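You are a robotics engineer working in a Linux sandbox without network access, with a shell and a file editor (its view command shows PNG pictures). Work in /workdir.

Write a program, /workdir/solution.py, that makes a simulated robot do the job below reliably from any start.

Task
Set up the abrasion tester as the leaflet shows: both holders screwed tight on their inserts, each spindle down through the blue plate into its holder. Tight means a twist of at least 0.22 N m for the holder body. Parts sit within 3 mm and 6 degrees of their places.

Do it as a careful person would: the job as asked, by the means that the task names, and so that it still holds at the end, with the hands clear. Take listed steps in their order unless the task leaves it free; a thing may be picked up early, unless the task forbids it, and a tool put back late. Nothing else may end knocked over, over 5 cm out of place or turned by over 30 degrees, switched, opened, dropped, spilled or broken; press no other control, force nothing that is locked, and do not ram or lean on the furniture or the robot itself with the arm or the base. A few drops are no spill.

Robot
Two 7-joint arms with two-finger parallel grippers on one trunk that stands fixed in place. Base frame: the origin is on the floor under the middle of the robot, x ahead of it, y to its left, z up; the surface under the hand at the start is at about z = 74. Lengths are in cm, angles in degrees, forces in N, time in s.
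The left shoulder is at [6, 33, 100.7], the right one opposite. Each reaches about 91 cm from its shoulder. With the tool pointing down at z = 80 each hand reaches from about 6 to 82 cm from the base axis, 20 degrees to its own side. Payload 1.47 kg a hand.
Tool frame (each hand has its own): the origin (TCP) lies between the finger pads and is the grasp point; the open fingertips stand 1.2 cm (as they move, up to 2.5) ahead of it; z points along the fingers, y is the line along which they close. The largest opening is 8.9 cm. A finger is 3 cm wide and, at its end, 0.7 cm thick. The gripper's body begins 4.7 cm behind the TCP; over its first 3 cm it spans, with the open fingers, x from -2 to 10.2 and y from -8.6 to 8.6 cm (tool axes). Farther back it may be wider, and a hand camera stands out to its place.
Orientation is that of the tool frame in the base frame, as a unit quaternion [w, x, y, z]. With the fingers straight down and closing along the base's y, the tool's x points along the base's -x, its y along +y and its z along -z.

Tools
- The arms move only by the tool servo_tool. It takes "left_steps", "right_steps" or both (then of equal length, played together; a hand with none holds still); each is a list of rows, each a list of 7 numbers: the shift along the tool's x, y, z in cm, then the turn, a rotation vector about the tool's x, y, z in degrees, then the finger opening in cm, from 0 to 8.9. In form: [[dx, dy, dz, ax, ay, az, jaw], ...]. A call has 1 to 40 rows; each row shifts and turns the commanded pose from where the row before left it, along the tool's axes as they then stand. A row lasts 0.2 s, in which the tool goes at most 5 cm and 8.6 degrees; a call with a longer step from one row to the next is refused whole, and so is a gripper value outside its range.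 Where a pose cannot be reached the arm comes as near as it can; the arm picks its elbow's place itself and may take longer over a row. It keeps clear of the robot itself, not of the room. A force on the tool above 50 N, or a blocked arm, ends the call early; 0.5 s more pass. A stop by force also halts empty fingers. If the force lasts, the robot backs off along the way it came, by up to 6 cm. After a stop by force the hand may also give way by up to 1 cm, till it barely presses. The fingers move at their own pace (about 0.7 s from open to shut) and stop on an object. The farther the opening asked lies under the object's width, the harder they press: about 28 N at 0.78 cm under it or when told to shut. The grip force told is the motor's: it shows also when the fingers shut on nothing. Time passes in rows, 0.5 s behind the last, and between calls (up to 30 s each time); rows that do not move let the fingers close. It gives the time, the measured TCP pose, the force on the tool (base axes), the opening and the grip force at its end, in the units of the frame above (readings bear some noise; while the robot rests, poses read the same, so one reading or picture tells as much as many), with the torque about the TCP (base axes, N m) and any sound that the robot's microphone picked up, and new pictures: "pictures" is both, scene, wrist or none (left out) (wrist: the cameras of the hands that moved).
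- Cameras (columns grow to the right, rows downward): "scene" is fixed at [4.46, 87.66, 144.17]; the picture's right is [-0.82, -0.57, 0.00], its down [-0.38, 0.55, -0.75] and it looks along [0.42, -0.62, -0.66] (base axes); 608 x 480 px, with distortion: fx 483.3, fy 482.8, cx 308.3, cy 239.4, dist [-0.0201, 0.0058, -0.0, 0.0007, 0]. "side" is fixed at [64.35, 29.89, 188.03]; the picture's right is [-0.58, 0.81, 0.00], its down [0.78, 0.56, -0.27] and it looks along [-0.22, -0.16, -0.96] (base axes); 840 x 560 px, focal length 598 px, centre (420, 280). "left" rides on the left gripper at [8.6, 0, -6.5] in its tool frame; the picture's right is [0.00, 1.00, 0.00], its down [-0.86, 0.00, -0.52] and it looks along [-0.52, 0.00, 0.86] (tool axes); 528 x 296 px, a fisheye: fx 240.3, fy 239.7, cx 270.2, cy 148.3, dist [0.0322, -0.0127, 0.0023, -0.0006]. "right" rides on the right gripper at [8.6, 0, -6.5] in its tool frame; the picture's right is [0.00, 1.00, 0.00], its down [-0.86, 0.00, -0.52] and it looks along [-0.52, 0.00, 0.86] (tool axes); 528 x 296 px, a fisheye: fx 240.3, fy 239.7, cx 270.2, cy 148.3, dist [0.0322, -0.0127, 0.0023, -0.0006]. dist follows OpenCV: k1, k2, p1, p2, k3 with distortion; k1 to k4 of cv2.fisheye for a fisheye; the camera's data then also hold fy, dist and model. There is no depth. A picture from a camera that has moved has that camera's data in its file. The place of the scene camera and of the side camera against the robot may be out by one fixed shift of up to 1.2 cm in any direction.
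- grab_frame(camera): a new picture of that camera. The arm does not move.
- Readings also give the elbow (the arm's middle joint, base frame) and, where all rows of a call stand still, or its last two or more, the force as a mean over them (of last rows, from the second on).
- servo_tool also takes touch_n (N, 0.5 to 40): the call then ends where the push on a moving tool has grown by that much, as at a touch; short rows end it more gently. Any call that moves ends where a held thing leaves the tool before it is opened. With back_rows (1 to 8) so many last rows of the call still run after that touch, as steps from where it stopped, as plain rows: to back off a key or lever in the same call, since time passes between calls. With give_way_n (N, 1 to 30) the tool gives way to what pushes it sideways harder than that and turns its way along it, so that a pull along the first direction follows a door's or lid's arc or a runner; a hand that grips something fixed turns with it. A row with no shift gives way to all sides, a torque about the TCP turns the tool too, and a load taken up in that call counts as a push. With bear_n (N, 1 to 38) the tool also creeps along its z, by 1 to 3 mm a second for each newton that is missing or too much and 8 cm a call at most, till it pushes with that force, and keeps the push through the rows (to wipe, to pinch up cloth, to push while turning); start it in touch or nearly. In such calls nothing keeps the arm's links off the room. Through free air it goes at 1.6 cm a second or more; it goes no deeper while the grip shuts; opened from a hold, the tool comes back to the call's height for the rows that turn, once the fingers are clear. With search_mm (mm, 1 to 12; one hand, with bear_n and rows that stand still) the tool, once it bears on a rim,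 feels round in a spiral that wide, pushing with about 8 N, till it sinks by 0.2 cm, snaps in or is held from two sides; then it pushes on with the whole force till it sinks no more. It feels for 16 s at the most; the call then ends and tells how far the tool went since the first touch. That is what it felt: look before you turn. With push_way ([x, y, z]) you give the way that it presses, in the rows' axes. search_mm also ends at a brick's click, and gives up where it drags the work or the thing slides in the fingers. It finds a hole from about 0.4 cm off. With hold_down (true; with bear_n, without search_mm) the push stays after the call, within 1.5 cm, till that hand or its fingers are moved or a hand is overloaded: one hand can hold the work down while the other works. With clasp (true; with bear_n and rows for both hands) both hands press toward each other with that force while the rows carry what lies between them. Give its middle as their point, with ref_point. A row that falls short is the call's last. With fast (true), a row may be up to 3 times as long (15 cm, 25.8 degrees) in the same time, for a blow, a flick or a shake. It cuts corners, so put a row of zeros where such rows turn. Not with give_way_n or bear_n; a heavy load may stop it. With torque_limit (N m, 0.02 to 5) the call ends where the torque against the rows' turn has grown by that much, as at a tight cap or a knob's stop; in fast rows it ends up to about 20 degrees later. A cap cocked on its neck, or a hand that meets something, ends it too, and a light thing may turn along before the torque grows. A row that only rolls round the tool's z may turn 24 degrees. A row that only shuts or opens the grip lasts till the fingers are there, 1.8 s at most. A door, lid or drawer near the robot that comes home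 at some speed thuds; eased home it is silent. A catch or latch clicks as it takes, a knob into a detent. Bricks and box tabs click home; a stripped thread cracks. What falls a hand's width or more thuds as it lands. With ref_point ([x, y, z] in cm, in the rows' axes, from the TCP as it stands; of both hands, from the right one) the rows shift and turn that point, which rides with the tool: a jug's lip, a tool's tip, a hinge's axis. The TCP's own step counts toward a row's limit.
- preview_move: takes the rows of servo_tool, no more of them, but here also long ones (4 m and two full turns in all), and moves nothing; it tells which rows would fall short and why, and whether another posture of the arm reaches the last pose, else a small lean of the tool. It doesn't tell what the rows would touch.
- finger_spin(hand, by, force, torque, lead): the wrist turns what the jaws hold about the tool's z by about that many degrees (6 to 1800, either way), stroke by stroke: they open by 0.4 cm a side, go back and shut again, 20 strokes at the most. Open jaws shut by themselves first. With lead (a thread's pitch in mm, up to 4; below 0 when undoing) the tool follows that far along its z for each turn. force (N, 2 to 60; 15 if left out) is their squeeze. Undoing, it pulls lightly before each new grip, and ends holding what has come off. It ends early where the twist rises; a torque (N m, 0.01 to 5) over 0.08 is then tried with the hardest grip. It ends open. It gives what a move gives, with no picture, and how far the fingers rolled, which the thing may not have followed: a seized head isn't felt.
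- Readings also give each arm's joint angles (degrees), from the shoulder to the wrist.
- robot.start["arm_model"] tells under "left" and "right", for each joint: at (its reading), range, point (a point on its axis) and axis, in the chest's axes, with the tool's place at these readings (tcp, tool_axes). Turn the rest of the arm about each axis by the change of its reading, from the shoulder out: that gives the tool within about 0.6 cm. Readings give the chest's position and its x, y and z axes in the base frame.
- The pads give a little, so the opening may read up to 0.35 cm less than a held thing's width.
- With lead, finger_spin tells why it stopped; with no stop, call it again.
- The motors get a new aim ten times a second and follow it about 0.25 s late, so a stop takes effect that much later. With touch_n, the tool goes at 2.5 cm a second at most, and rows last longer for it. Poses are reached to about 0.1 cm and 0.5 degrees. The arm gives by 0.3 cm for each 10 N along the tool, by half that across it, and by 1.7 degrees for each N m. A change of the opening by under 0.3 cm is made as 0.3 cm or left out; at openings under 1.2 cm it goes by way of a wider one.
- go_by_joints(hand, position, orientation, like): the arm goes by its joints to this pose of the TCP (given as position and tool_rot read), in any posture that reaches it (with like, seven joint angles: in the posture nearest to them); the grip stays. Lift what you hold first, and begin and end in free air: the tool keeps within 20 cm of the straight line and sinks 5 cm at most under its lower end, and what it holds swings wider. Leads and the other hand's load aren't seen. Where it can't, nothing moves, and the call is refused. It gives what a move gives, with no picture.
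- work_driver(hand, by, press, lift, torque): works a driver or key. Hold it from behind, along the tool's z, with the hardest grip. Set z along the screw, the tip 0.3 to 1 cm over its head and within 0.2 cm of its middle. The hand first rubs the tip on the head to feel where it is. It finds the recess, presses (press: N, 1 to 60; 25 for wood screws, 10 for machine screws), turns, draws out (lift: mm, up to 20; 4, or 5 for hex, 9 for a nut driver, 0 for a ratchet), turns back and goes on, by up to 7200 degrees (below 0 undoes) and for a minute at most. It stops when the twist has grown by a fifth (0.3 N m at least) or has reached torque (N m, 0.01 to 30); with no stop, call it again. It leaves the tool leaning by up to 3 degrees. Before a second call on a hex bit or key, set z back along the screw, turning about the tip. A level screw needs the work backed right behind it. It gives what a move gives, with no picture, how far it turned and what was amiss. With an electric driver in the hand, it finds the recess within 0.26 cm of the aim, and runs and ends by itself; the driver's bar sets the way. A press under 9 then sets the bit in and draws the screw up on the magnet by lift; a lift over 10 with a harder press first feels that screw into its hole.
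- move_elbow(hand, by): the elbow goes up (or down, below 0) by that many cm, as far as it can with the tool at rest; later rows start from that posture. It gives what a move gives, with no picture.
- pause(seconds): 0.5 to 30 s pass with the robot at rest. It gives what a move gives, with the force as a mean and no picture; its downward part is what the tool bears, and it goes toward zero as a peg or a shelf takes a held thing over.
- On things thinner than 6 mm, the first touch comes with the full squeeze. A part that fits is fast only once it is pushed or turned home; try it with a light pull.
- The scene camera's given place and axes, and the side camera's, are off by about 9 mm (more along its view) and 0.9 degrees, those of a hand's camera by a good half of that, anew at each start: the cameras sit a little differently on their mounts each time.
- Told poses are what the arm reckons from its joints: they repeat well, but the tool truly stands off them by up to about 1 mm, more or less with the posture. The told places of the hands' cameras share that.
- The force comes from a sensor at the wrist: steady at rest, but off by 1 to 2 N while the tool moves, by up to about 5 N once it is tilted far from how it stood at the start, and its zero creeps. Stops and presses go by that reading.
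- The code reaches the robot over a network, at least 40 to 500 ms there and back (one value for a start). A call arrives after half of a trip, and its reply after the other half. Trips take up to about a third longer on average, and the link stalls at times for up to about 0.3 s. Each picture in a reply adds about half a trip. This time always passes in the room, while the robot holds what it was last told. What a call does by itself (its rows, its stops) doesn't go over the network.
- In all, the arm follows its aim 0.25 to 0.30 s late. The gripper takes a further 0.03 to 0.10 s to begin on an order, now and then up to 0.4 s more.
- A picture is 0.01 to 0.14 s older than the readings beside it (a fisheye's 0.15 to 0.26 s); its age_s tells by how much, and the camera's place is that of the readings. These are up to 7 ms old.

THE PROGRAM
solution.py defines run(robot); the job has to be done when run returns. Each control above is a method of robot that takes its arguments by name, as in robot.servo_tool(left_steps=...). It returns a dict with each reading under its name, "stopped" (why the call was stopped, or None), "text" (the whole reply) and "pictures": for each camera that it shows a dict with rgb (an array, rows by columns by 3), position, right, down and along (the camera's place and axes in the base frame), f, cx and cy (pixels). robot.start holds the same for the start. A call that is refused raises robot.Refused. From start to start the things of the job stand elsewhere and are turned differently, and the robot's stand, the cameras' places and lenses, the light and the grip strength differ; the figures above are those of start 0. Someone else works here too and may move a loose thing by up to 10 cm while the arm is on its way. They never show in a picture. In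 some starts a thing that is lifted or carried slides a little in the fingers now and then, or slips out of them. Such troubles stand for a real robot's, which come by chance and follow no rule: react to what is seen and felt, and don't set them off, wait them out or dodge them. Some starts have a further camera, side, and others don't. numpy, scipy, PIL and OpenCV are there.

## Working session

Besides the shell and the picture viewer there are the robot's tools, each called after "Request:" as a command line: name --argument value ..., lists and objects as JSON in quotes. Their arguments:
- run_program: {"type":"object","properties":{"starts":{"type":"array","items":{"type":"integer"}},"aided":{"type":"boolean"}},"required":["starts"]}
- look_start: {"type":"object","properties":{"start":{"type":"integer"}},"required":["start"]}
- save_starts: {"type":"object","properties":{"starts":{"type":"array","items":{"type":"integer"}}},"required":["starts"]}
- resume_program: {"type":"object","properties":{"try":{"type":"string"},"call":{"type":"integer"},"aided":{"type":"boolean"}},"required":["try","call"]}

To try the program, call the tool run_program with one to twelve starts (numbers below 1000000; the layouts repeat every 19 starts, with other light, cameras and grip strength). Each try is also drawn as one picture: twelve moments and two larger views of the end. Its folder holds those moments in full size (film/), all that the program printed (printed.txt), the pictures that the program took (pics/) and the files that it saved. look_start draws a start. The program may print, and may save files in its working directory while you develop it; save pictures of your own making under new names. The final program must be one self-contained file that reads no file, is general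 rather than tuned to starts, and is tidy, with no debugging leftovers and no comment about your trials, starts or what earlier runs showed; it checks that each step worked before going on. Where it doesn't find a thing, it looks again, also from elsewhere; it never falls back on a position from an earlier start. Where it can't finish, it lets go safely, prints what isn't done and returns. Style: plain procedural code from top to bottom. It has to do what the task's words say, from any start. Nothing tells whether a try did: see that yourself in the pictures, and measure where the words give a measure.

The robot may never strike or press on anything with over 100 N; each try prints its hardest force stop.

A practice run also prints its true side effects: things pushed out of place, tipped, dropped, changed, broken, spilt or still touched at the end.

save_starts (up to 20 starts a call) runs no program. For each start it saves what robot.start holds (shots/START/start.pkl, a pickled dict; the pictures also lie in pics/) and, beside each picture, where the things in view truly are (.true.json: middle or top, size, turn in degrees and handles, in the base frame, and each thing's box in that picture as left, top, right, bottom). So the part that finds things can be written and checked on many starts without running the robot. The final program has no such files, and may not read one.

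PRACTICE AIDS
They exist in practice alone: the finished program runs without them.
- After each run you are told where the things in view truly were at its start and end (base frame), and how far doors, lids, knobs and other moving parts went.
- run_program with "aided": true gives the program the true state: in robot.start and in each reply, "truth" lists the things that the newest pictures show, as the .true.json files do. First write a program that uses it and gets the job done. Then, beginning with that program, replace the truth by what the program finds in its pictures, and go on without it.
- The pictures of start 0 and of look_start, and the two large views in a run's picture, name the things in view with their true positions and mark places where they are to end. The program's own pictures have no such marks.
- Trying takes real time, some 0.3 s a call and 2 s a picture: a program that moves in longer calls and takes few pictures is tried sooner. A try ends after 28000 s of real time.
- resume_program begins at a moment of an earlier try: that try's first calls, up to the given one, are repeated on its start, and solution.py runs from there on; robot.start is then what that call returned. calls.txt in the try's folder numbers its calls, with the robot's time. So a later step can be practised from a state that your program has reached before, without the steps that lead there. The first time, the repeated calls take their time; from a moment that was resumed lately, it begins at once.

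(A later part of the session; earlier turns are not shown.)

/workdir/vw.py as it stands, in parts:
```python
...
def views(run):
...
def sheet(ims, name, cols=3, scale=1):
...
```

```bash
cd /workdir && cat > ev.sh <<'E'
# usage: sh ev.sh RUN [starts]  -> notable events
for d in runs/$1_start*; do s=${d##*start}; if [ -n "$2" ] && ! echo " $2 " | grep -q " $s "; then continue; fi; echo "== $s"; grep -E "TROUBLE|GIVEUP|ODD|found|search|strays|ASIDE|DROPPED|missing \[.+\]" $d/out.txt | grep -v "ODD move_elbow" | sed 's/; the commanded pose is now the measured one//; s/(the readings are from after the stop)//' | cut -c1-190; done
E
sh ev.sh 036 "75 77 78 80 82 83 76"
```

```text
== 75
115 248 ODD servo_tool stopped in row 5 (left hand): the held thing left the tool []
115 248 TROUBLE the cup slipped out
128 272  search [46.8  5.8] [46.75  5.74 73.9 ] ev 0.80 err [-0.15  0.04 -0.1 ] tilt 0/0
128 272 found cup [46.75  5.74 74.  ] slant 0
570 1119 ODD servo_tool stopped in row 31 (right hand): the held thing left the tool []
570 1119 TROUBLE the ball slipped out
585 1149  search [53.2 23.5] [51.71 15.9  77.4 ] ev 0.58 err [11.81 -1.2  -4.25] tilt 0/1
597 1177  search [51.7 15.9] [44.84 24.87 77.4 ] ev 0.54 err [ 4.94  7.77 -4.25] tilt 0/1
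624 1234  strays [[48.8, 60.6], [83.2, 3.8]]
636 1257  search [48.8 60.6] [48.79 60.65 74.  ] ev 0.70 err [-0.11 -0.15  0.05] tilt 0/72
636 1257 found ball [48.79 60.65 74.  ] slant 0
706 1389 TROUBLE the spindle is not where it was
718 1418  search [ 55.3 -16.2] [ 58.33 -18.74  74.31] ev 0.45 err [ 0.6  -0.76 -0.98] tilt 31/0
739 1466  strays [[83.2, 3.8]]
751 1488  search [83.2  3.8] [69.21  9.   82.09] ev 0.52 err [ 21.42 -21.98  -4.73] tilt 94/0
763 1525  search [46.6 35.8] [55.51 33.06 77.71] ev 0.47 err [ 4.92  1.06 -6.46] tilt 61/0
771 1552  search [45.8 19.8] [50.91 14.8  80.93] ev 0.48 err [  4.4  -17.02  -7.49] tilt 114/0
793 1605  strays [[83.2, 3.4], [94.4, -24.6]]
805 1628  search [83.2  3.4] [69.41  9.36 81.67] ev 0.53 err [ 21.55 -21.59  -4.74] tilt 89/0
817 1666  search [ 94.4 -24.6] [ 93.   -25.8   79.64] ev 0.34 err [ 41.81 -10.02  -0.48] tilt 99/0
828 1696  search [40.6 36.1] [50.78 40.79 81.15] ev 0.48 err [ 4.97  1.93 -7.66] tilt 119/0
837 1724  search [39.8 20.1] [54.93 22.51 77.05] ev 0.47 err [  4.11 -16.38  -6.63] tilt 54/0
859 1778  strays [[24.4, -13.8], [24.4, 2.2], [32.8, -5.4], [83.2, 3.8]]
866 1793 ODD servo_tool None ['left hand out of reach, approached as far as the arm can: row 9 (row 9: the arm would meet the other arm; short by 0.5 cm and 7.0 degrees)']
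868 1795 ODD servo_tool None ['left hand out of reach, approached as far as the arm can: row 1 (row 1: the arm would meet the other arm; short by 0.4 cm and 6.0 degrees)']
868 1795 TROUBLE the left arm did not get to [ 19. -17.  92.]
871 1798 ODD servo_tool None ['left hand out of reach, approached as far as the arm can: row 3 (row 3: the arm would meet the other arm; short by 0.4 cm and 7.0 degrees)']
871 1798 TROUBLE the left arm did not get to [ 20. -10.  92.]
873 1799  search [ 24.4 -13.8] [21.6  -1.02 83.19] ev 0.37 err [-33.57  15.16  -0.96] tilt 171/0
874 1806 ODD servo_tool None ['left hand out of reach, approached as far as the arm can: row 1 (row 1: the arm would meet the other arm; short by 1.9 cm and 0.0 degrees)']
874 1806 TROUBLE the left arm did not get to [ 30.  63. 103.]
875 1807 ODD servo_tool None ['left hand out of reach, approached as far as the arm can: row 1 (row 1: the arm would meet the other arm; short by 1.7 cm and 0.0 degrees)']
875 1807 TROUBLE the left arm did not get to [ 22. -16.  97.]
877 1809 ODD servo_tool None ['left hand out of reach, approached as far as the arm can: row 1 (row 1: the arm would meet the other arm; short by 1.9 cm and 0.0 degrees)']
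877 1809 TROUBLE the left arm did not get to [ 30.  63. 103.]
== 76
== 77
130 264 plan cup [ 80.8 -16.8  74. ] slant 0 ASIDE [ 52.2 -17.3  76.8] lean 16 right lean 16/16 pad [-1.    0.    1.84] yaws 20 20 cost 10.1
152 323  search [ 51.9 -17.5] [ 51.88 -17.47  74.01] ev 0.80 err [-0.01  0.04  0.01] tilt 1/0
152 323 found cup [ 51.89 -17.46  74.  ] slant 0
186 390  search [52.2 28.5] [52.15 28.44 78.8 ] ev 0.82 err [-0.05 -0.16  0.  ] tilt 0/0
186 390 found cup [52.15 28.44 78.8 ] slant 0
232 480 ODD servo_tool stopped in row 9 (right hand): the held thing left the tool ['heard: thud']
232 480 TROUBLE the insert slipped out
242 500  search [ 68.4 -16.1] [ 53.98 -19.86  73.99] ev 0.84 err [0.08 0.04 0.04] tilt 0/0
242 500 found insert [ 53.98 -19.86  74.  ] slant 0
542 1047 ODD servo_tool stopped in row 4 (left hand): the arm was blocked []
542 1047 TROUBLE the push on the holder was stopped
547 1063 ODD servo_tool None ['right hand out of reach, approached as far as the arm can: row 23 (row 23: the arm is stretched; short by 2.3 cm and 3.0 degrees)']
547 1063 TROUBLE the right arm did not get to [68. 29. 91.]
548 1064 ODD servo_tool None ['right hand out of reach, approached as far as the arm can: row 1 (row 1: the arm is stretched; short by 0.9 cm and 0.0 degrees)']
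548 1064 TROUBLE the right arm did not get to [61. 12. 96.]
550 1066 ODD servo_tool None ['right hand out of reach, approached as far as the arm can: row 1 (row 1: the arm is stretched; short by 1.0 cm and 0.0 degrees)']
550 1066 TROUBLE the right arm did not get to [ 30. -63. 103.]
554 1072 ODD servo_tool None ['right hand out of reach, approached as far as the arm can: row 3 (row 3: the arm is stretched; short by 3.6 cm and 5.0 degrees)']
554 1072 TROUBLE the right arm did not get to [68. 29. 91.]
555 1073 ODD servo_tool None ['right hand out of reach, approached as far as the arm can: row 1 (row 1: the arm is stretched; short by 0.9 cm and 0.0 degrees)']
555 1073 TROUBLE the right arm did not get to [60. 12. 98.]
556 1074 GIVEUP the right arm did not get to [68. 29. 91.]
557 1075 ODD servo_tool None ['right hand out of reach, approached as far as the arm can: row 1 (row 1: the arm is stretched; short by 0.9 cm and 0.0 degrees)']
557 1075 TROUBLE the right arm did not get to [60. 12. 98.]
559 1077 ODD servo_tool None ['right hand out of reach, approached as far as the arm can: row 1 (row 1: the arm is stretched; short by 0.9 cm and 0.0 degrees)']
559 1077 TROUBLE the right arm did not get to [ 30. -63. 103.]
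== 78
142 305  search [41.4 18.3] [41.53 18.33 78.74] ev 0.80 err [ 0.05  0.04 -0.06] tilt 2/0
142 305 found cup [41.55 18.34 78.8 ] slant 0
156 340 ODD servo_tool stopped in row 7 (left hand): the held thing left the tool []
156 340 TROUBLE the cup slipped out
167 358  search [30.8 39.2] [29.43 39.32 74.  ] ev 0.79 err [ 0.04  0.03 -0.  ] tilt 0/0
167 358 found cup [29.44 39.33 74.  ] slant 0
== 80
136 328 TROUBLE the cup is not where it was
146 351  search [ 42.  -26.8] [ 37.29 -29.34  73.92] ev 0.78 err [ 0.    0.08 -0.08] tilt 1/0
146 351 found cup [ 37.3  -29.32  74.  ] slant 0
395 879 TROUBLE the body does not go into its place
409 916  search [40.5 -8.4] [40.55 -8.29 73.93] ev 0.82 err [-0.04  0.02 -0.02] tilt 0/0
409 916 found body [40.56 -8.28 74.  ] slant 0
== 82
135 283 TROUBLE the cup is not where it was
148 307  search [41.8  1.2] [47.8  -2.06 74.  ] ev 0.79 err [-0.1  -0.06 -0.  ] tilt 0/0
148 307 found cup [47.8  -2.06 74.  ] slant 0
== 83
96 228 ODD servo_tool stopped in row 7 (left hand): the held thing left the tool []
96 228 TROUBLE the ring slipped out
109 252  search [49.9 24.9] [47.22 30.6  73.97] ev 0.82 err [ 0.02 -0.   -0.03] tilt 0/0
109 252 found ring [47.22 30.6  74.  ] slant 0
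```

```bash
cd /workdir && awk '$1>=670 && $1<=720' runs/036_start75/out.txt | grep -v move_elbow | cut -c1-220; echo; awk '$1>=528 && $1<=560' runs/036_start77/log.txt | cut -c1-250
```

```text
671 1328   see aim plate [0.   0.   0.05] sh 0.55  err [-0.07  0.01  0.11] tilt 0/1
671 1328   aim slide 0.00 
679 1339   lowered True [0.03 0.12 0.15] [-0.3 -1.1 -3.6] 1.61
683 1344   see see_closely plate [-0.    0.05  0.  ] sh 0.78 ev 0.74 err [-0.14 -0.07 -0.  ] tilt 0/0
683 1344 plan spindle [ 55.6 -11.6  74.6] slant 0 [48.5 35.6 81.7] left lean 12/12 pad [0.   0.   2.48] yaws 320 0 cost 1.3
687 1354   see see_closely spindle [ 0.3 -0.2  0. ] sh 0.63 ev 0.53 err [-0.11 -0.09 -0.  ] tilt 0/0
694 1368   see aim plate [-0.05  0.    0.  ] sh 0.95  err [-0.19 -0.07 -0.  ] tilt 0/0
694 1368   see aim spindle [ 0.    0.   -1.09] sh 0.70  err [-0.03 -0.05  0.43] tilt 0/1
694 1368   aim slide 1.09 
699 1378   lowered True [0.09 0.02 0.4 ] [0.2 0.2 0. ] 0.76
703 1383   see see_closely spindle [ 0.06 -0.03  0.  ] sh 0.83 ev 0.69 err [-0.08 -0.13  0.  ] tilt 0/0
703 1383 plan spindle [ 55.3 -16.2  74.6] slant 0 [47.8 20.  81.7] left lean 12/12 pad [0.   0.   2.48] yaws 320 340 cost 1.7
706 1389   see see_closely spindle [ 0.45 -0.16  0.  ] sh 0.67 ev 0.50 err [-0.1  -0.04 -0.  ] tilt 0/0
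706 1389 TROUBLE the spindle is not where it was
709 1398 go_by_joints left [-24. -20. -24. 125.  -8.  74.   8.] [-58. -18.   5. 126.   2.  73.  -2.] 1.6s
718 1418  search [ 55.3 -16.2] [ 58.33 -18.74  74.31] ev 0.45 err [ 0.6  -0.76 -0.98] tilt 31/0

528 1023 l nudge<release_neck<run_down<screw_tight 4 [ 0.   0.  -0.5  0.   0.   0. ] jaw 3.6 -> [67.72 28.93 84.5 ] [-138.9    0.1] F [ 0.  -0.9  0.8] T [0.15 0.   0.01] gap 3.6 [ -25   43   39   86  -29   62 -118] 
529 1028 l move<grip_neck<tighten 26 [   0.01   -0.04    0.      0.51   -0.11 -185.14] jaw 3.6 -> [67.81 28.96 84.54] [46.2 -0.3] F [-0.3 -0.8  0.8] T [ 0.15 -0.04  0.  ] gap 3.6 [-1 36  6 87 -4 57 52] 
530 1029 l move<settle<grip_neck 2 [-0.02 -0.02  0.54  0.02  0.26 -0.09] jaw 3.6 -> [67.68 28.95 83.99] [46.7  0.3] F [-0.2 -0.7  0.5] T [ 0.13 -0.02  0.  ] gap 3.6 [ 0 36  5 88 -4 56 53] 
531 1030 l move<settle<grip_neck 2 [ 0.07  0.06 -0.01 -0.12 -0.3   0.42] jaw 3.6 -> [67.81 28.97 83.97] [46.2 -0.3] F [ 0.  -1.   0.7] T [0.17 0.   0.01] gap 3.6 [-1 36  6 87 -4 56 52] 
532 1032 l grip_neck<tighten<screw_tight 3 [0. 0. 0. 0. 0. 0.] jaw 3.6 -> [67.8  28.97 83.97] [46.2 -0.3] F [ 0.  -0.9  0.7] T [0.15 0.01 0.01] gap 3.6 [-1 36  6 87 -4 56 52] 
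533 1033 l set_jaw<grip_neck<tighten 4 [0. 0. 0. 0. 0. 0.] jaw 1.1 -> [67.87 28.97 84.04] [46.2 -0.2] F [ 0.9 -1.   2. ] T [ 0.16 -0.04  0.  ] gap 2.04 [-1 36  6 87 -4 56 52] 
534 1035 l nudge<push<tighten 4 [-0.02 -0.02  0.5   0.03  0.08  0.  ] jaw 1.1 -> [67.89 28.97 84.04] [46.2 -0.3] F [-3.1 -0.4  8.7] T [0.13 0.11 0.01] gap 2.04 [-1 37  6 87 -4 57 52] 
535 1036 l nudge<push<tighten 4 [-0.08 -0.09  0.5   0.01  0.13  0.  ] jaw 1.1 -> [67.89 28.96 84.04] [46.2  0.2] F [-3.9  0.  15. ] T [ 0.18  0.23 -0.01] gap 2.04 [-1 36  6 87 -4 56 52] 
536 1038 l nudge<push<tighten 4 [-0.14 -0.18  0.5   0.1  -0.08  0.  ] jaw 1.1 -> [67.88 28.96 84.04] [46.2  0.5] F [-1.3 -0.9 19.8] T [0.27 0.25 0.01] gap 2.04 [ 0 36  5 88 -4 55 52] 
537 1039 l nudge<push<tighten 4 [-0.13 -0.16  0.5   0.24 -0.27  0.  ] jaw 1.1 -> [67.89 28.95 84.03] [46.2  0.6] F [-2.8 -0.2 25.9] T [0.2  0.1  0.01] gap 2.04 [ 0 36  5 88 -4 55 52] 
538 1041 l nudge<push<tighten 4 [-0.16 -0.21  0.5   0.26 -0.32  0.  ] jaw 1.1 -> [67.88 28.95 84.03] [46.2  0.8] F [ 0.3 -1.1 30.6] T [0.34 0.2  0.01] gap 2.04 [ 0 36  5 89 -4 55 52] 
539 1042 l nudge<push<tighten 4 [-0.13 -0.16  0.5   0.36 -0.41  0.  ] jaw 1.1 -> [67.89 28.95 84.03] [46.2  0.6] F [ 0.7 -0.6 36.3] T [0.25 0.05 0.  ] gap 2.04 [-2 36  7 88 -5 55 53] 
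540 1044 l nudge<push<tighten 4 [-0.11 -0.14  0.43  0.26 -0.32  0.  ] jaw 1.1 -> [67.87 28.96 84.02] [46.1  0.9] F [ 1.1 -0.8 41.6] T [0.2  0.12 0.  ] gap 2.04 [-2 36  7 89 -5 55 53] 
541 1045 l nudge<push<tighten 4 [-0.05 -0.06  0.18  0.44 -0.44  0.  ] jaw 1.1 -> [67.88 28.96 84.01] [46.3  0.5] F [ 0.9 -0.1 43.1] T [ 0.22 -0.02 -0.01] gap 2.04 [-2 36  7 88 -5 55 53] 
542 1047 l nudge<push<tighten 4 [-0.02 -0.06  0.12  0.42 -0.26  0.  ] jaw 1.1 -> [67.86 29.   84.03] [46.  0.] F [-2.  -1.   3.6] T [0.15 0.09 0.02] gap 2.04 [-2 36  7 88 -5 56 53] stopped in row 4 (left hand): the arm was blocked; the commanded pose
543 1049 l set_jaw<back_off<finish_holder<do_step 4 [0. 0. 0. 0. 0. 0.] jaw 3.2 -> [67.88 28.99 84.05] [46.   0.2] F [-0.5 -0.8  0.5] T [ 0.14 -0.06  0.01] gap 3.2 [-2 36  7 88 -5 56 53] 
544 1050 l move<rise<back_off 4 [ 0.01  0.01 -5.    0.19  0.    0.  ] jaw 3.2 -> [67.97 29.   88.97] [46.   0.2] F [-0.2 -1.   0.4] T [ 0.16 -0.02  0.01] gap 3.2 [-2 33  7 84 -4 63 52] 
545 1056 l travel<park<take_turn 23 [  0.32 -50.92 -13.73   0.2   -0.17  -5.33] jaw 3.2 -> [ 29.96  63.03 102.66] [51.2  0. ] F [-0.1 -0.8  0.5] T [0.14 0.   0.  ] gap 3.2 [-28 -20 -20 126  -7  73   6] 
546 1057 l park<take_turn<screw_tight<finish_holder<do_step 1 [0 0 0 0 0 0] jaw 0.0 -> [ 29.98  63.01 102.68] [51.2  0.1] F [ 0.3 -0.7  0.9] T [0.12 0.06 0.  ] gap 3.2 [-58 -18   6 126   2  73  -2] 
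547 1063 r travel<look_at_holder<screw_tight 29 [  47.48  -59.03   11.68   -0.08    0.11 -141.42] jaw 8.0 -> [60.57 11.84 91.01] [64.2  0.1] F [-0.2 -0.2  0.6] T [ 0.03 -0.02  0.  ] gap 8.01 [ 31  67  36  26 -33  91 -18] 
548 1064 r move<rise<back_off 4 [ 0.01 -0.   -5.   -0.1  -0.   -0.  ] jaw 8.0 -> [60.54 11.76 91.82] [64.2  0.3] F [-0.2 -0.3  0.2] T [ 0.03 -0.03  0.  ] gap 8.01 [ 33  68  35  23 -32  93 -19] 
549 1065 r back_off<finish_holder<do_step<run 2 [0. 0. 0. 0. 0. 0.] jaw 8.0 -> [60.54 11.75 91.8 ] [64.2  0.2] F [-0.1 -0.1  0.2] T [0.01 0.   0.  ] gap 8.01 [ 33  68  35  23 -32  93 -19] 
550 1066 r travel<park<take_turn 30 [-35.28  57.84 -10.97  -0.2   -0.16 115.51] jaw 8.0 -> [60.41 11.53 92.67] [64.2  0.1] F [-0.2 -0.3  0.2] T [ 0.02 -0.04  0.  ] gap 8.01 [ 34  63  21  28 -19  91 -20] 
551 1068 l move<rise<back_off 4 [ 0.  -0.  -5.  -0.1  0.  -0. ] jaw 3.2 -> [ 30.01  63.   107.73] [51.2  0. ] F [ 0.  -0.5  0.6] T [0.1  0.01 0.  ] gap 3.2 [-58 -18   5 118   2  81  -2] 
552 1070 l travel<park<take_turn 5 [-0.   -0.02  0.   -0.1  -0.05 -0.16] jaw 3.2 -> [ 30.01  63.   107.71] [51.2  0. ] F [ 0.1 -0.4  0.5] T [0.09 0.02 0.  ] gap 3.2 [-58 -18   5 118   2  81  -2] 
553 1071 l move<travel<park 4 [-0.01 -0.02  5.02 -0.1  -0.05 -0.16] jaw 3.2 -> [ 29.96  63.03 102.64] [51.7 -0.1] F [ 0.3 -0.5  0.7] T [0.11 0.05 0.01] gap 3.2 [-57 -18   5 126   2  73  -2] 
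554 1072 r travel<look_at_holder<screw_tight 9 [ 18.21   2.35   1.65  -0.    -0.16 -25.81] jaw 8.0 -> [60.45 11.59 92.61] [64.2  0.3] F [-0.1 -0.4  0.4] T [ 0.03 -0.01 -0.01] gap 8.01 [ 35  65  21  24 -18  92 -21] 
555 1073 r move<rise<back_off 4 [ 0.02  0.   -5.    0.02  0.    0.  ] jaw 8.0 -> [60.27 11.51 93.39] [64.1  0.2] F [-0.1 -0.1  0.3] T [ 0.   -0.01 -0.01] gap 8.01 [ 35  65  20  24 -18  93 -21] 
556 1074 r back_off<finish_holder<do_step<run 2 [0. 0. 0. 0. 0. 0.] jaw 8.0 -> [60.26 11.51 93.38] [64.1  0.2] F [ 0.1 -0.3  0.2] T [ 0.03  0.02 -0.01] gap 8.01 [ 35  65  20  24 -18  93 -21] 
557 1075 r move<rise<back_off 4 [ 0.01 -0.   -5.   -0.04  0.   -0.  ] jaw 8.0 -> [60.1  11.35 94.11] [64.2  0.3] F [ 0.1 -0.2  0.1] T [ 0.01  0.02 -0.01] gap 8.01 [ 36  67  19  18 -17  96 -22] 
558 1076 r back_off<clear_hands<run<<module> 2 [0. 0. 0. 0. 0. 0.] jaw 8.0 -> [60.1  11.35 94.2 ] [64.2  0.3] F [ 0.  -0.3  0. ] T [0.03 0.   0.  ] gap 8.01 [ 36  66  19  18 -17  96 -22] 
559 1077 r travel<park<clear_hands 29 [-34.85  57.58  -8.62  -0.23  -0.26 115.51] jaw 8.0 -> [59.91 11.19 94.89] [64.2  0.3] F [-0.1 -0.5  0. ] T [ 0.07 -0.01  0.01] gap 8.01 [ 36  61  13  26 -11  93 -22] 
```

```bash
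cd /workdir && cat vw.py; cat resume.py; cat snap.py; cat x1.py; cat dev.py | head -60
```

```text
import pickle, cv2, numpy as np, glob
def views(run):
    path = glob.glob('/workdir/runs/%03d_*/views.pkl' % run)[0] if isinstance(run, int) else run
    out = []
    with open(path, 'rb') as f:
        while True:
            try: v = pickle.load(f)
            except Exception: break
            v['pic']['rgb'] = cv2.imdecode(v['pic'].pop('png'), 1)
            out.append(v)
    return out
def sheet(ims, name, cols=3, scale=1):
    ims = [cv2.resize(i, None, fx=scale, fy=scale, interpolation=cv2.INTER_CUBIC) if scale != 1 else i for i in ims]
    h = max(i.shape[0] for i in ims); w = max(i.shape[1] for i in ims)
    rows = -(-len(ims) // cols)
    S = np.zeros((rows * (h + 2), cols * (w + 2), 3), np.uint8)
    for k, i in enumerate(ims):
        if i.ndim == 2: i = np.dstack([i] * 3)
        r, c = divmod(k, cols); S[r * (h + 2):r * (h + 2) + i.shape[0], c * (w + 2):c * (w + 2) + i.shape[1]] = i
    cv2.imwrite('/workdir/v/' + name + '.png', S[..., ::-1])


class Resumed:
    def __init__(self, robot, start): self.robot, self.start = robot, start
    def __getattr__(self, k): return getattr(self.robot, k)
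def restore(robot):
    snaps = pickle.load(open('/workdir/snaps.pkl', 'rb'))
    reply = robot.pause(seconds=0.5)
    s = min(snaps, key=lambda s: abs(s['time'] - reply['time']) + np.linalg.norm(s['pos'] - reply[s['hand'] + '_position']))
    cv2.setNumThreads(1)
    state.update(s['state']); state.update(robot=Resumed(robot, pickle.load(open('/workdir/shots/%d/start.pkl' % (s['start'] % 19), 'rb'))), reply=reply)
    LOG['n'] = s['call'] + 1
    return s
import sys, pickle, glob
from vw import views
out=[]
for a in sys.argv[1:]:
    name,call=a.split(':')
    v=[v for v in views('/workdir/runs/%s/views.pkl'%name) if v['call']==int(call)][0]
    out.append(dict(time=v['time'],pos=v['pos'],hand=v['hand'],state=v['state'],call=v['call'],start=int(name.split('start')[1]),tag=v['tag']))
    print(name,call,v['tag'],v['time'])
pickle.dump(out,open('/workdir/snaps.pkl','wb'))
def go_on(kinds):
    for kind, guide, places, foot, entry, ledge in STEPS:
        if kind not in kinds: continue
        done = [t for t in things_of(kind) if t.get('set')]
        if guide != 'cup':
            g = things_of(guide)[0]
            places = [p for p in places if all(np.linalg.norm((placed_at(g, [*p, 0]) - t['at'])[:2]) > 1.5 for t in done)]
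        if places: do_step(kind, guide, places, foot, entry, ledge)
def run(robot):
    s = restore(robot)
    state.setdefault('first places', [t['at'].copy() for t in state['things'] if t['kind'] in PARTS and t['at'][2] < 74.2]); state['misses'] = []
    try: go_on(['cup'])
    except (Trouble, GiveUp) as e: print(e)
from vw import *
import itertools, time
from scipy.spatial.transform import Rotation
exec(open('/workdir/motion.py').read() + open('/workdir/vision.py').read())
NAMES = {'clamp ring': 'ring', 'specimen cup': 'cup', 'pressing insert': 'insert', 'holder body': 'body', 'steel ball': 'ball',
         'guide plate': 'plate', 'spindle': 'spindle', 'loading weight': 'weight', 'abrasion tester base': 'base', 'spindle stand': 'stand', 'leaflet': 'leaflet'}
def conv(t):
    return dict(kind=NAMES[t['name']], at=np.array([*t['centre'][:2], t['foot_top_z'][0]], float), yaw=float(t['yaw']), tilt=t['tilt'], centre=np.array(t['centre']))
def mk(v):
    w = {k: (np.array(x) if isinstance(x, list) else x) for k, x in v['pic'].items()}
    w.update({k: x for k, x in v.items() if k not in ('pic', 'truth')})
    w.update(tool=(v['pos'], Rotation.from_quat(v['quat'])), truth=[conv(t) for t in v['truth'] or []])
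    return w
def open_run(f, n=None):
    V = [mk(v) for v in views(f)[:n]]
    state.update(correction={h: np.zeros(6) for h in HANDS}, things=[])
    state['bench tint'] = {h: bench_tint([v for v in V[:8] if v['hand'] == h]) for h in HANDS}
    return V
def prep(V):
    for v in V: v['clear'] = clear_pixels(v); v['colours'] = colours(v)
FS = sorted(glob.glob('/workdir/runs/02[234]*/views.pkl'))
def overlay(v, edges, sc=3, pad=15, reach=2, box=None):
    im = cv2.resize(v['rgb'], None, fx=sc, fy=sc, interpolation=cv2.INTER_CUBIC)
    uv = project(v, edges[:, 0]); u = (uv + .5) * sc - .5
    px, n, ok = nearest_edges(v, edges, reach, None)
    for a, b, o in zip(u, (px + .5) * sc - .5, ok):
        cv2.circle(im, tuple(np.round(a).astype(int)), 1, (0, 255, 0) if o else (255, 0, 255), -1)
    if box: 
        c = u.mean(0); lo = np.clip(c - box * sc, 0, None).astype(int); hi = (c + box * sc).astype(int)
    else: lo = np.clip(u.min(0) - pad * sc, 0, None).astype(int); hi = (u.max(0) + pad * sc).astype(int)
    return im[lo[1]:hi[1], lo[0]:hi[0]]
def put(edges, t): return about_z(t['yaw']).apply(edges.reshape(-1, 3)).reshape(-1, 2, 3) + t['at']
def load25(s):
    f = '/workdir/runs/025_start%d/views.pkl' % s
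    V = [mk(v) for v in views(f)]
    b, c, tint = pickle.load(open('/workdir/cal25.pkl', 'rb'))[f]
    state.update(correction=c, things=[b], base=b); state['bench tint'] = tint
    return V
def zoom(v, p, h=40, sc=5, edges=None):
    u = project(v, np.array([p], float))[0].round().astype(int)
    im = cv2.copyMakeBorder(v['rgb'], h, h, h, h, cv2.BORDER_CONSTANT)
    im = cv2.resize(im[u[1]:u[1] + 2 * h, u[0]:u[0] + 2 * h], None, fx=sc, fy=sc, interpolation=cv2.INTER_CUBIC)
    if edges is not None:
        for a in (project(v, edges[:, 0]) - u + h + .5) * sc - .5: cv2.circle(im, tuple(np.round(a).astype(int)), 1, (0, 255, 0), -1)
    return im
def true_of(v, kind=None):
    kind = kind or v['kind']
    at = v['at'] if 'at' in v else v['tool'][0] + v['tool'][1].apply(v['in_tool'])
    t = dict(min([t for t in v['truth'] if t['kind'] == kind], key=lambda t: np.linalg.norm(t['at'] - at)))
    return t if np.linalg.norm(t['at'] - at) < 2.5 else None
```

```bash
cd /workdir && grep -h "see_closely" runs/036_*/out.txt | awk '{for(i=1;i<=NF;i++) if($i=="ev") print $5, $(i+1)}' | sort -k1,1 -k2,2n | awk '{a[$1]=a[$1]" "$2} END{for(k in a) print k, a[k]}' | cut -c1-330
cat > z1.py <<'E'
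from vw import *
V=[v for v in views('runs/036_start75/views.pkl') if 686<=v['call']<=718]
print([(v['call'],v['tag']) for v in V])
sheet([v['pic']['rgb'] for v in V if v['call'] in (687,706) or v['call']>706],'a',cols=3)
E
python z1.py
```

```text
insert  0.06 0.73 0.77 0.77 0.77 0.77 0.78 0.79 0.79 0.79 0.79 0.79 0.79 0.79 0.79 0.79 0.80 0.80 0.80 0.80 0.80 0.80 0.80 0.80 0.81 0.81 0.81 0.81 0.81 0.82 0.82 0.82 0.82 0.82 0.83 0.83 0.83 0.83 0.83 0.84 0.84 0.84 0.85 0.85 0.85 0.86 0.86 0.86 0.87 0.87
spindle  0.50 0.53 0.54 0.55 0.57 0.58 0.58 0.58 0.58 0.59 0.59 0.60 0.61 0.61 0.61 0.62 0.62 0.63 0.63 0.63 0.64 0.64 0.65 0.65 0.65 0.67 0.67 0.67 0.67 0.67 0.69 0.69 0.69 0.70 0.72
weight  0.80 0.80 0.81 0.82 0.82 0.82 0.82 0.82 0.82 0.83 0.83 0.83 0.83 0.83 0.83 0.84 0.84 0.84 0.84 0.84 0.84 0.85 0.85 0.85 0.85 0.85 0.86 0.86 0.86 0.86 0.86 0.86
ball  0.61 0.62 0.62 0.64 0.65 0.65 0.65 0.66 0.66 0.66 0.66 0.67 0.67 0.67 0.67 0.67 0.68 0.68 0.68 0.69 0.69 0.69 0.69 0.70 0.70 0.70 0.70 0.71 0.71 0.71 0.71 0.71 0.71 0.71 0.72 0.72 0.73 0.73 0.73 0.73 0.73 0.73 0.73 0.74 0.74 0.74 0.75 0.75 0.75 0.75 0.76 0.77 0.77 0.78 0.79
body  0.74 0.74 0.75 0.75 0.75 0.75 0.76 0.76 0.76 0.76 0.76 0.76 0.76 0.77 0.77 0.77 0.77 0.77 0.78 0.78 0.78 0.78 0.78 0.78 0.78 0.78 0.78 0.78 0.79 0.79 0.79 0.79 0.79 0.80 0.80 0.80 0.80 0.81 0.81 0.81 0.81 0.82 0.82 0.82 0.83 0.84
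plate  0.66 0.72 0.74 0.74 0.74 0.74 0.75 0.78 0.78 0.78 0.78 0.79 0.79 0.79 0.79 0.80 0.80 0.82
ring  0.63 0.68 0.68 0.68 0.70 0.70 0.71 0.71 0.71 0.72 0.72 0.72 0.72 0.72 0.73 0.73 0.73 0.73 0.73 0.73 0.73 0.73 0.73 0.74 0.74 0.74 0.74 0.74 0.75 0.75 0.75 0.75 0.75 0.75 0.75 0.75 0.75 0.75 0.76 0.76 0.77 0.77 0.77 0.77 0.77 0.77 0.78 0.78 0.80
cup  0.06 0.11 0.17 0.68 0.68 0.69 0.69 0.70 0.70 0.71 0.71 0.71 0.72 0.72 0.72 0.72 0.72 0.73 0.73 0.73 0.74 0.74 0.74 0.74 0.74 0.74 0.74 0.75 0.75 0.75 0.75 0.76 0.77 0.77 0.78 0.78 0.78 0.78 0.78 0.79 0.79 0.79 0.79 0.79 0.79 0.80 0.80 0.81 0.81 0.81 0.81 0.82 0.82 0.82 0.82 0.82
[(687, 'see_closely'), (694, 'aim'), (703, 'see_closely'), (706, 'see_closely'), (712, 'view_of'), (714, 'view_of'), (716, 'view_of'), (718, 'view_of')]
```

View /workdir/v/a.png

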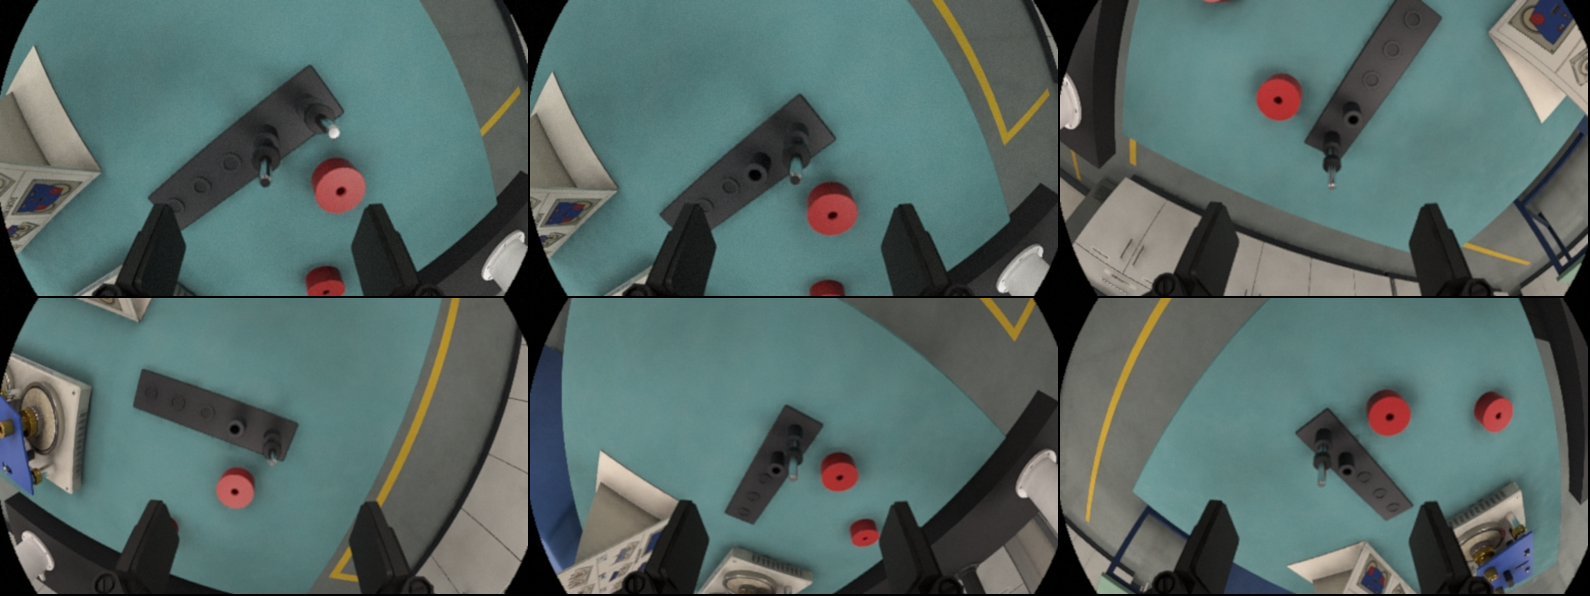

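```bash
cd /workdir && cat > z2.py <<'E'
import glob, re, numpy as np, sys
for f in sorted(glob.glob('runs/%s_*/log.txt' % sys.argv[1])):
    L=[l for l in open(f)]
    def F(l): return np.array(re.search(r' F \[(.*?)\]',l).group(1).split(),float)
    def T(l): return np.array(re.search(r' T \[(.*?)\]',l).group(1).split(),float)
    def R(l): return np.array(re.search(r'\[(.*?)\] jaw',l).group(1).split(),float)
    def P(l): return np.array(re.search(r'-> \[(.*?)\]',l).group(1).split(),float)
    for i,l in enumerate(L):
        if ' grip_neck<tighten' in l and 'move<' not in l and 'set_jaw' not in l:
            j=i+2; tot=np.zeros(6)
            while j<len(L) and 'push<tighten' in L[j]: tot+=R(L[j]); j+=1
            s='%s %s %s zero %.1f/%.2f  F %.1f shift %.2f %s'%(f[14:16],l.split()[2],P(l)[:2].round(),F(l)[2],T(l)[2],F(L[j-1])[2],tot[2],tot[:2].round(1))
            while j<len(L) and 'release_neck' not in L[j] and 'back_off' not in L[j]:
                if 'push<' not in L[j]: s+=' | %.0f: F %.1f T %.2f %s'%(R(L[j])[5],F(L[j])[2],T(L[j])[2], (re.search(r'row \d+',L[j]) or [''])[0])
                j+=1
            print(s)
E
python z2.py 036; python z2.py 030 2>&1 | head -30
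```

```text
72 l [48. 23.] zero 0.2/0.00  F 46.1 shift 2.60 [-0.8 -0.8] | 60: F 46.5 T 0.17  | -1: F 46.3 T -0.02  | 30: F 4.2 T 0.00 row 3
72 r [33. 23.] zero 0.9/0.02  F 44.9 shift 3.54 [-0.8 -0.9] | 60: F 43.4 T 0.19  | -1: F 46.0 T -0.07  | 30: F 1.3 T 0.05 row 3
73 l [47. 10.] zero -0.3/0.01  F 45.3 shift 2.59 [-0.8 -1. ] | 60: F 0.6 T -0.01 row 18
74 l [46.  5.] zero 0.1/0.00  F 44.0 shift 2.59 [-0.8 -0.9] | 60: F 46.0 T 0.22  | -1: F 46.3 T -0.06  | 30: F 3.1 T 0.02 row 2
74 l [45. 21.] zero 0.2/0.01  F 44.4 shift 2.57 [-0.8 -1. ] | 60: F 44.7 T 0.14  | -1: F 44.5 T 0.02  | 30: F 2.5 T 0.03 row 2
75 l [48. 36.] zero 0.4/0.00  F 45.5 shift 2.82 [-0.8 -0.9] | 60: F 43.6 T 0.17  | -1: F 45.1 T -0.05  | 30: F 4.6 T 0.01 row 3
75 l [48. 20.] zero 0.0/0.00  F 43.4 shift 2.11 [-0.5 -0.9] | 60: F 41.5 T 0.13  | -1: F 44.6 T -0.14  | 30: F 1.7 T 0.00 row 3
76 l [62. 21.] zero -0.1/0.01  F 44.3 shift 3.46 [-0.7 -1.1] | 60: F 45.4 T 0.16  | -1: F 46.5 T -0.03  | 30: F 3.0 T 0.03 row 3
76 l [47. 20.] zero 0.0/0.01  F 45.7 shift 2.15 [-0.6 -1. ] | 60: F 42.9 T 0.25  | -1: F 45.7 T -0.05  | 30: F 4.3 T 0.03 row 3
77 l [52. 29.] zero 0.3/0.02  F 46.3 shift 3.11 [-0.7 -1. ] | 60: F 47.6 T 0.19  | -1: F 46.3 T -0.07  | 30: F 3.5 T 0.01 row 3
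77 l [68. 29.] zero 0.7/0.01  F 3.6 shift 3.73 [-0.8 -1.1]
78 l [42. 34.] zero 0.0/0.00  F 44.1 shift 2.42 [-0.8 -0.8] | 60: F 43.7 T 0.16  | -1: F 43.9 T 0.00  | 30: F 0.8 T 0.00 row 3
78 l [42. 18.] zero -0.6/0.00  F 44.7 shift 2.43 [-0.7 -0.8] | 60: F 43.0 T 0.10  | -1: F 43.1 T -0.06  | 30: F 2.5 T 0.01 row 3
79 l [54.  4.] zero 0.2/0.00  F 44.9 shift 3.09 [-0.7 -1. ] | 60: F 46.2 T 0.22  | -1: F 46.4 T -0.07  | 30: F 2.9 T -0.01 row 3
79 l [54. 20.] zero 1.0/-0.03  F 45.2 shift 2.63 [-0.7 -1. ] | 60: F 45.7 T 0.16  | -1: F 45.8 T -0.05  | 30: F 3.5 T -0.03 row 3
80 l [51. 14.] zero -0.1/0.00  F 44.0 shift 2.48 [-0.6 -0.9] | 60: F 45.2 T 0.16  | -1: F 45.9 T -0.05  | 30: F 1.3 T -0.01 row 3
80 l [51. 30.] zero -0.2/-0.01  F 44.7 shift 2.54 [-0.7 -0.9] | 60: F 43.7 T 0.11  | -1: F 46.2 T -0.07  | 30: F 3.3 T 0.00 row 3
81 l [53.  5.] zero 3.1/0.02  F 48.7 shift 3.16 [-0.8 -1. ] | 60: F 4.4 T 0.03 row 10
82 l [44. 15.] zero -0.1/-0.01  F 45.6 shift 1.95 [-0.5 -0.9] | 60: F 41.9 T 0.10  | -1: F 46.1 T -0.02  | 30: F 1.9 T 0.00 row 3
82 l [43. 31.] zero -0.3/0.00  F 45.2 shift 2.39 [-0.8 -0.9] | 60: F 44.6 T 0.15  | -1: F 44.1 T -0.04  | 30: F 1.7 T 0.01 row 3
83 l [42. 15.] zero -0.4/-0.01  F 44.3 shift 2.49 [-0.8 -1. ] | 60: F 45.5 T 0.17  | -1: F 45.7 T -0.08  | 30: F 2.8 T 0.01 row 3
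83 l [57. 13.] zero -0.1/-0.01  F 44.3 shift 3.20 [-0.8 -1.1] | 60: F 44.0 T 0.14  | -1: F 44.8 T -0.08  | 30: F 3.0 T 0.00 row 3
```

```bash
cd /workdir && awk '$1>=340 && $1<=425' runs/036_start80/out.txt | grep -v move_elbow | cut -c1-200; awk '$1>=346 && $1<=396' runs/036_start80/log.txt | grep -E "lower_into" | cut -c1-170 | head -24; cat y4.py | head -40
```

```text
341 788   see see_closely body [-0.06 -0.02  0.  ] sh 0.89 ev 0.79 err [0.04 0.08 0.05] tilt 0/0
348 804   see aim cup [-0.44 -0.52  0.  ] sh 0.62  err [-0.46 -0.49  0.  ] tilt 0/0
348 804   see aim body [ 0.    0.   -0.18] sh 0.87  err [ 0.06 -0.02 -0.16] tilt 0/0
348 804   aim slide 0.18 
395 879   lowered False [ 0.23 -0.13  0.94] [-0.1  0.6  0.1] 2.03
395 879 TROUBLE the body does not go into its place
403 901 MOVED holder body [50.7, 29.7, 85.9] [40.6, -8.3, 75.6] 0
409 916  search [40.5 -8.4] [40.55 -8.29 73.93] ev 0.82 err [-0.04  0.02 -0.02] tilt 0/0
409 916 found body [40.56 -8.28 74.  ] slant 0
409 916 plan body [40.6 -8.3 74. ] slant 0 [50.5 29.2 79.9] left lean 0/0 pad [0.  0.  2.5] yaws 310 0 cost 0.0
412 931 go_by_joints right [-12. -22. -33. 125. -12.  74.  11.] [-57. -18.   5. 126.   2.  73.  -2.] 2.0s
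416 940   see see_closely body [-0.03 -0.05  0.  ] sh 0.87 ev 0.74 err [-0.08 -0.02  0.05] tilt 0/0
425 958   see aim cup [-0.04  0.03  0.  ] sh 0.77  err [-0.16 -0.03  0.  ] tilt 0/0
425 958   see aim body [0.   0.   0.02] sh 0.66  err [0.01 0.01 0.02] tilt 0/0
425 958   aim slide 0.00 
353 813 r move<lower_into_place 14 [-1.11 -0.11  2.92  0.3   0.68 -0.3 ] jaw 1.1 -> [50.36 29.05 85.94] [50.1 20.1] F [-0.1  1.  -0.2] T [-0.11 -0.11 -0.04] gap 2.03 [ 44
354 814 r move<rise<lower_into_place 2 [ 0.14 -0.   -0.38 -0.11 -0.   -0.04] jaw 1.1 -> [50.3  28.99 86.34] [50.1 20.1] F [-0.2  0.9 -1.9] T [-0.11 -0.06 -0.03] gap 2.03 
355 816 r move<lower_into_place 2 [ 0.06  0.14  0.02 -0.15 -0.14  0.08] jaw 1.1 -> [50.49 28.91 86.33] [50.  19.9] F [-0.2  0.9 -2. ] T [-0.11 -0.07 -0.03] gap 2.03 [ 44 
356 818 r move<lower_into_place 10 [-0.71 -0.06  1.98  0.36  0.1   0.17] jaw 1.1 -> [50.49 28.98 85.94] [50.1 20.1] F [ 0.   1.1 -0.3] T [-0.13 -0.09 -0.04] gap 2.03 [ 44
357 819 r move<rise<lower_into_place 2 [ 0.14 -0.   -0.38 -0.11 -0.   -0.04] jaw 1.1 -> [50.46 28.96 86.29] [50.1 20.1] F [-0.2  1.1 -1.9] T [-0.13 -0.06 -0.03] gap 2.03 
358 820 r move<lower_into_place 2 [ 0.03 -0.12  0.01 -0.15 -0.14  0.08] jaw 1.1 -> [50.46 29.05 86.37] [49.5 19.9] F [-0.3  1.  -1.9] T [-0.12 -0.08 -0.04] gap 2.03 [ 44 
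359 822 r move<lower_into_place 10 [-0.76 -0.07  2.    0.55  0.14 -0.31] jaw 1.1 -> [50.46 29.13 85.99] [50.  19.8] F [ 0.   0.9 -0.4] T [-0.13 -0.06 -0.03] gap 2.03 [ 44
360 824 r move<rise<lower_into_place 2 [ 0.14 -0.   -0.38 -0.27  0.   -0.1 ] jaw 1.1 -> [50.35 29.08 86.28] [50.  19.9] F [-0.1  1.  -1.9] T [-0.12 -0.06 -0.04] gap 2.03 
361 825 r move<lower_into_place 2 [-0.07 -0.06 -0.02 -0.37  0.13 -0.11] jaw 1.1 -> [50.35 29.1  86.36] [50.1 20.1] F [-0.2  0.9 -2. ] T [-0.11 -0.06 -0.03] gap 2.03 [ 44 
362 827 r move<lower_into_place 10 [-0.81 -0.05  1.98  0.3  -0.05  0.16] jaw 1.1 -> [50.34 29.12 85.97] [50.1 20. ] F [-0.2  0.8  0. ] T [-0.1  -0.1  -0.04] gap 2.03 [ 44
363 828 r move<rise<lower_into_place 2 [ 0.14  0.   -0.38  0.18 -0.    0.07] jaw 1.1 -> [50.24 29.08 86.28] [50.  20.2] F [-0.1  0.9 -1.9] T [-0.11 -0.05 -0.02] gap 2.03 
364 830 r move<lower_into_place 2 [-0.12  0.05 -0.04 -0.24 -0.2  -0.04] jaw 1.1 -> [50.21 28.94 86.34] [50.1 19.5] F [-0.1  1.1 -1.9] T [-0.14 -0.06 -0.03] gap 2.03 [ 44 
365 831 r move<lower_into_place 10 [-0.71 -0.02  1.99 -0.08  0.53  0.05] jaw 1.1 -> [50.21 28.97 85.96] [50.1 20. ] F [-0.1  1.3 -1.1] T [-0.13 -0.09 -0.04] gap 2.03 [ 44
366 833 r move<rise<lower_into_place 2 [ 0.14  0.   -0.38  0.18 -0.    0.07] jaw 1.1 -> [50.22 28.95 86.31] [50.1 19.9] F [-0.3  0.9 -1.9] T [-0.11 -0.08 -0.04] gap 2.03 
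367 834 r move<lower_into_place 2 [-0.06  0.1  -0.02  0.1   0.1   0.13] jaw 1.1 -> [50.28 28.84 86.38] [50.  20.1] F [-0.2  1.  -2. ] T [-0.11 -0.07 -0.03] gap 2.03 [ 44 
368 836 r move<lower_into_place 10 [-0.75 -0.02  2.02 -0.28 -0.08 -0.09] jaw 1.1 -> [50.33 28.83 85.95] [49.9 20.3] F [-0.1  1.2 -0.3] T [-0.11 -0.1  -0.03] gap 2.03 [ 43
369 837 r move<rise<lower_into_place 2 [ 0.14 -0.   -0.38 -0.19  0.   -0.07] jaw 1.1 -> [50.3  28.81 86.28] [50.1 20.1] F [-0.2  0.8 -2. ] T [-0.09 -0.07 -0.03] gap 2.03 
370 840 r move<lower_into_place 2 [ 0.07  0.05  0.03  0.2  -0.1   0.15] jaw 1.1 -> [50.37 28.84 86.41] [49.8 19.8] F [-0.1  1.  -2. ] T [-0.11 -0.05 -0.03] gap 2.03 [ 44 
371 842 r move<lower_into_place 10 [-0.73  0.01  2.06  0.26  0.17 -0.15] jaw 1.1 -> [50.4  28.92 85.96] [49.8 19.9] F [ 0.   1.  -0.2] T [-0.08 -0.09 -0.02] gap 2.03 [ 44
372 843 r move<rise<lower_into_place 2 [ 0.14 -0.   -0.38 -0.26  0.   -0.09] jaw 1.1 -> [50.38 28.87 86.26] [49.8 19.8] F [-0.3  0.9 -1.9] T [-0.11 -0.07 -0.03] gap 2.03 
373 845 r move<lower_into_place 2 [ 0.18  0.1   0.07  0.26  0.17 -0.15] jaw 1.1 -> [50.58 28.98 86.3 ] [49.8 19.9] F [-0.2  0.9 -2.1] T [-0.11 -0.07 -0.03] gap 2.03 [ 44 
374 847 r move<lower_into_place 10 [-0.73  0.02  1.94 -0.19  0.05 -0.29] jaw 1.1 -> [50.56 28.97 85.94] [50.2 20.3] F [-0.2  0.9 -0.3] T [-0.09 -0.1  -0.04] gap 2.03 [ 44
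375 848 r move<rise<lower_into_place 2 [ 0.14  0.   -0.38  0.34 -0.    0.13] jaw 1.1 -> [50.57 29.   86.3 ] [50.3 20. ] F [-0.1  0.9 -2. ] T [-0.1  -0.06 -0.03] gap 2.03 
376 850 r move<lower_into_place 2 [ 0.06 -0.14  0.02 -0.37  0.02  0.15] jaw 1.1 -> [50.52 29.08 86.42] [49.8 20.2] F [-0.4  1.  -1.7] T [-0.12 -0.09 -0.04] gap 2.03 [ 44 
from dev import *
import sys,re
np.set_printoptions(precision=2,suppress=True,linewidth=200)
files=sorted(glob.glob('runs/030_*/views.pkl'))[int(sys.argv[1])::2]
out=[]
rng=np.random.default_rng(1)
for f in files:
    V=views(f); txt=open(f.replace('views.pkl','out.txt')).read()
    for v in V:
        if v['tag'] not in('pick','check_placed'): continue
        state.update(v['state']); w=mk(v); prep([w])
        m=re.search(r'^%d \d+   see \w+ (\w+) \[.*?\] sh (\S+) ?(err \[(.*?)\])?'%v['call'],txt,re.M)
        kind=m.group(1) if m else 'ball'
        tip=w['tool'][0]+w['tool'][1].apply([0,0,5])
        c=[t for t in w['truth'] if t['kind']==kind]
        if not c: continue
        t=min(c,key=lambda t:np.linalg.norm(t['at']-tip)); d=np.linalg.norm((t['at']-tip)[:2])
        if d>(7.5 if kind=='ring' else 3.5) or (t['tilt']>3 and kind!='ball'): continue
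        th=min([x for x in state['things'] if x['kind']==kind],key=lambda x:np.linalg.norm(x['at']-t['at']))
        at=np.r_[t['at'][:2]+rng.uniform(-.3,.3,2),th['at'][2]]
        s=measure([w],dict(kind=kind,at=at,yaw=t['yaw']+1),freedoms(kind),.9)
        # negative: same place before the part came / beside it
        if v['tag']=='pick': n=[at+[*(PARTS[kind]['radius']+2)*np.array([np.cos(a),np.sin(a)]),0] for a in rng.uniform(0,6.3,2)]
        else:
            step=[x for x in STEPS if x[0]==kind][0]
            n=[np.r_[placed_at(g,[*p,0])[:2],at[2]] for g in things_of(step[1]) for p in step[2]]
        n=[p for p in n if min(np.linalg.norm(p-x['at']) for x in state['things'] if x['kind']==kind)>2]
        N=[evidence([w],measure([w],dict(kind=kind,at=p,yaw=0),freedoms(kind),.9)) for p in n]
        out.append((kind,v['tag'],(s['at']-t['at'])[:2],s['share'],evidence([w],s),np.array(m.group(4).split(),float)[:2] if m and m.group(4) else np.full(2,np.nan),float(m.group(2)) if m else np.nan,N,f[9:16],v['call']))
pickle.dump(out,open('res%s.pkl'%sys.argv[1],'wb'))
```

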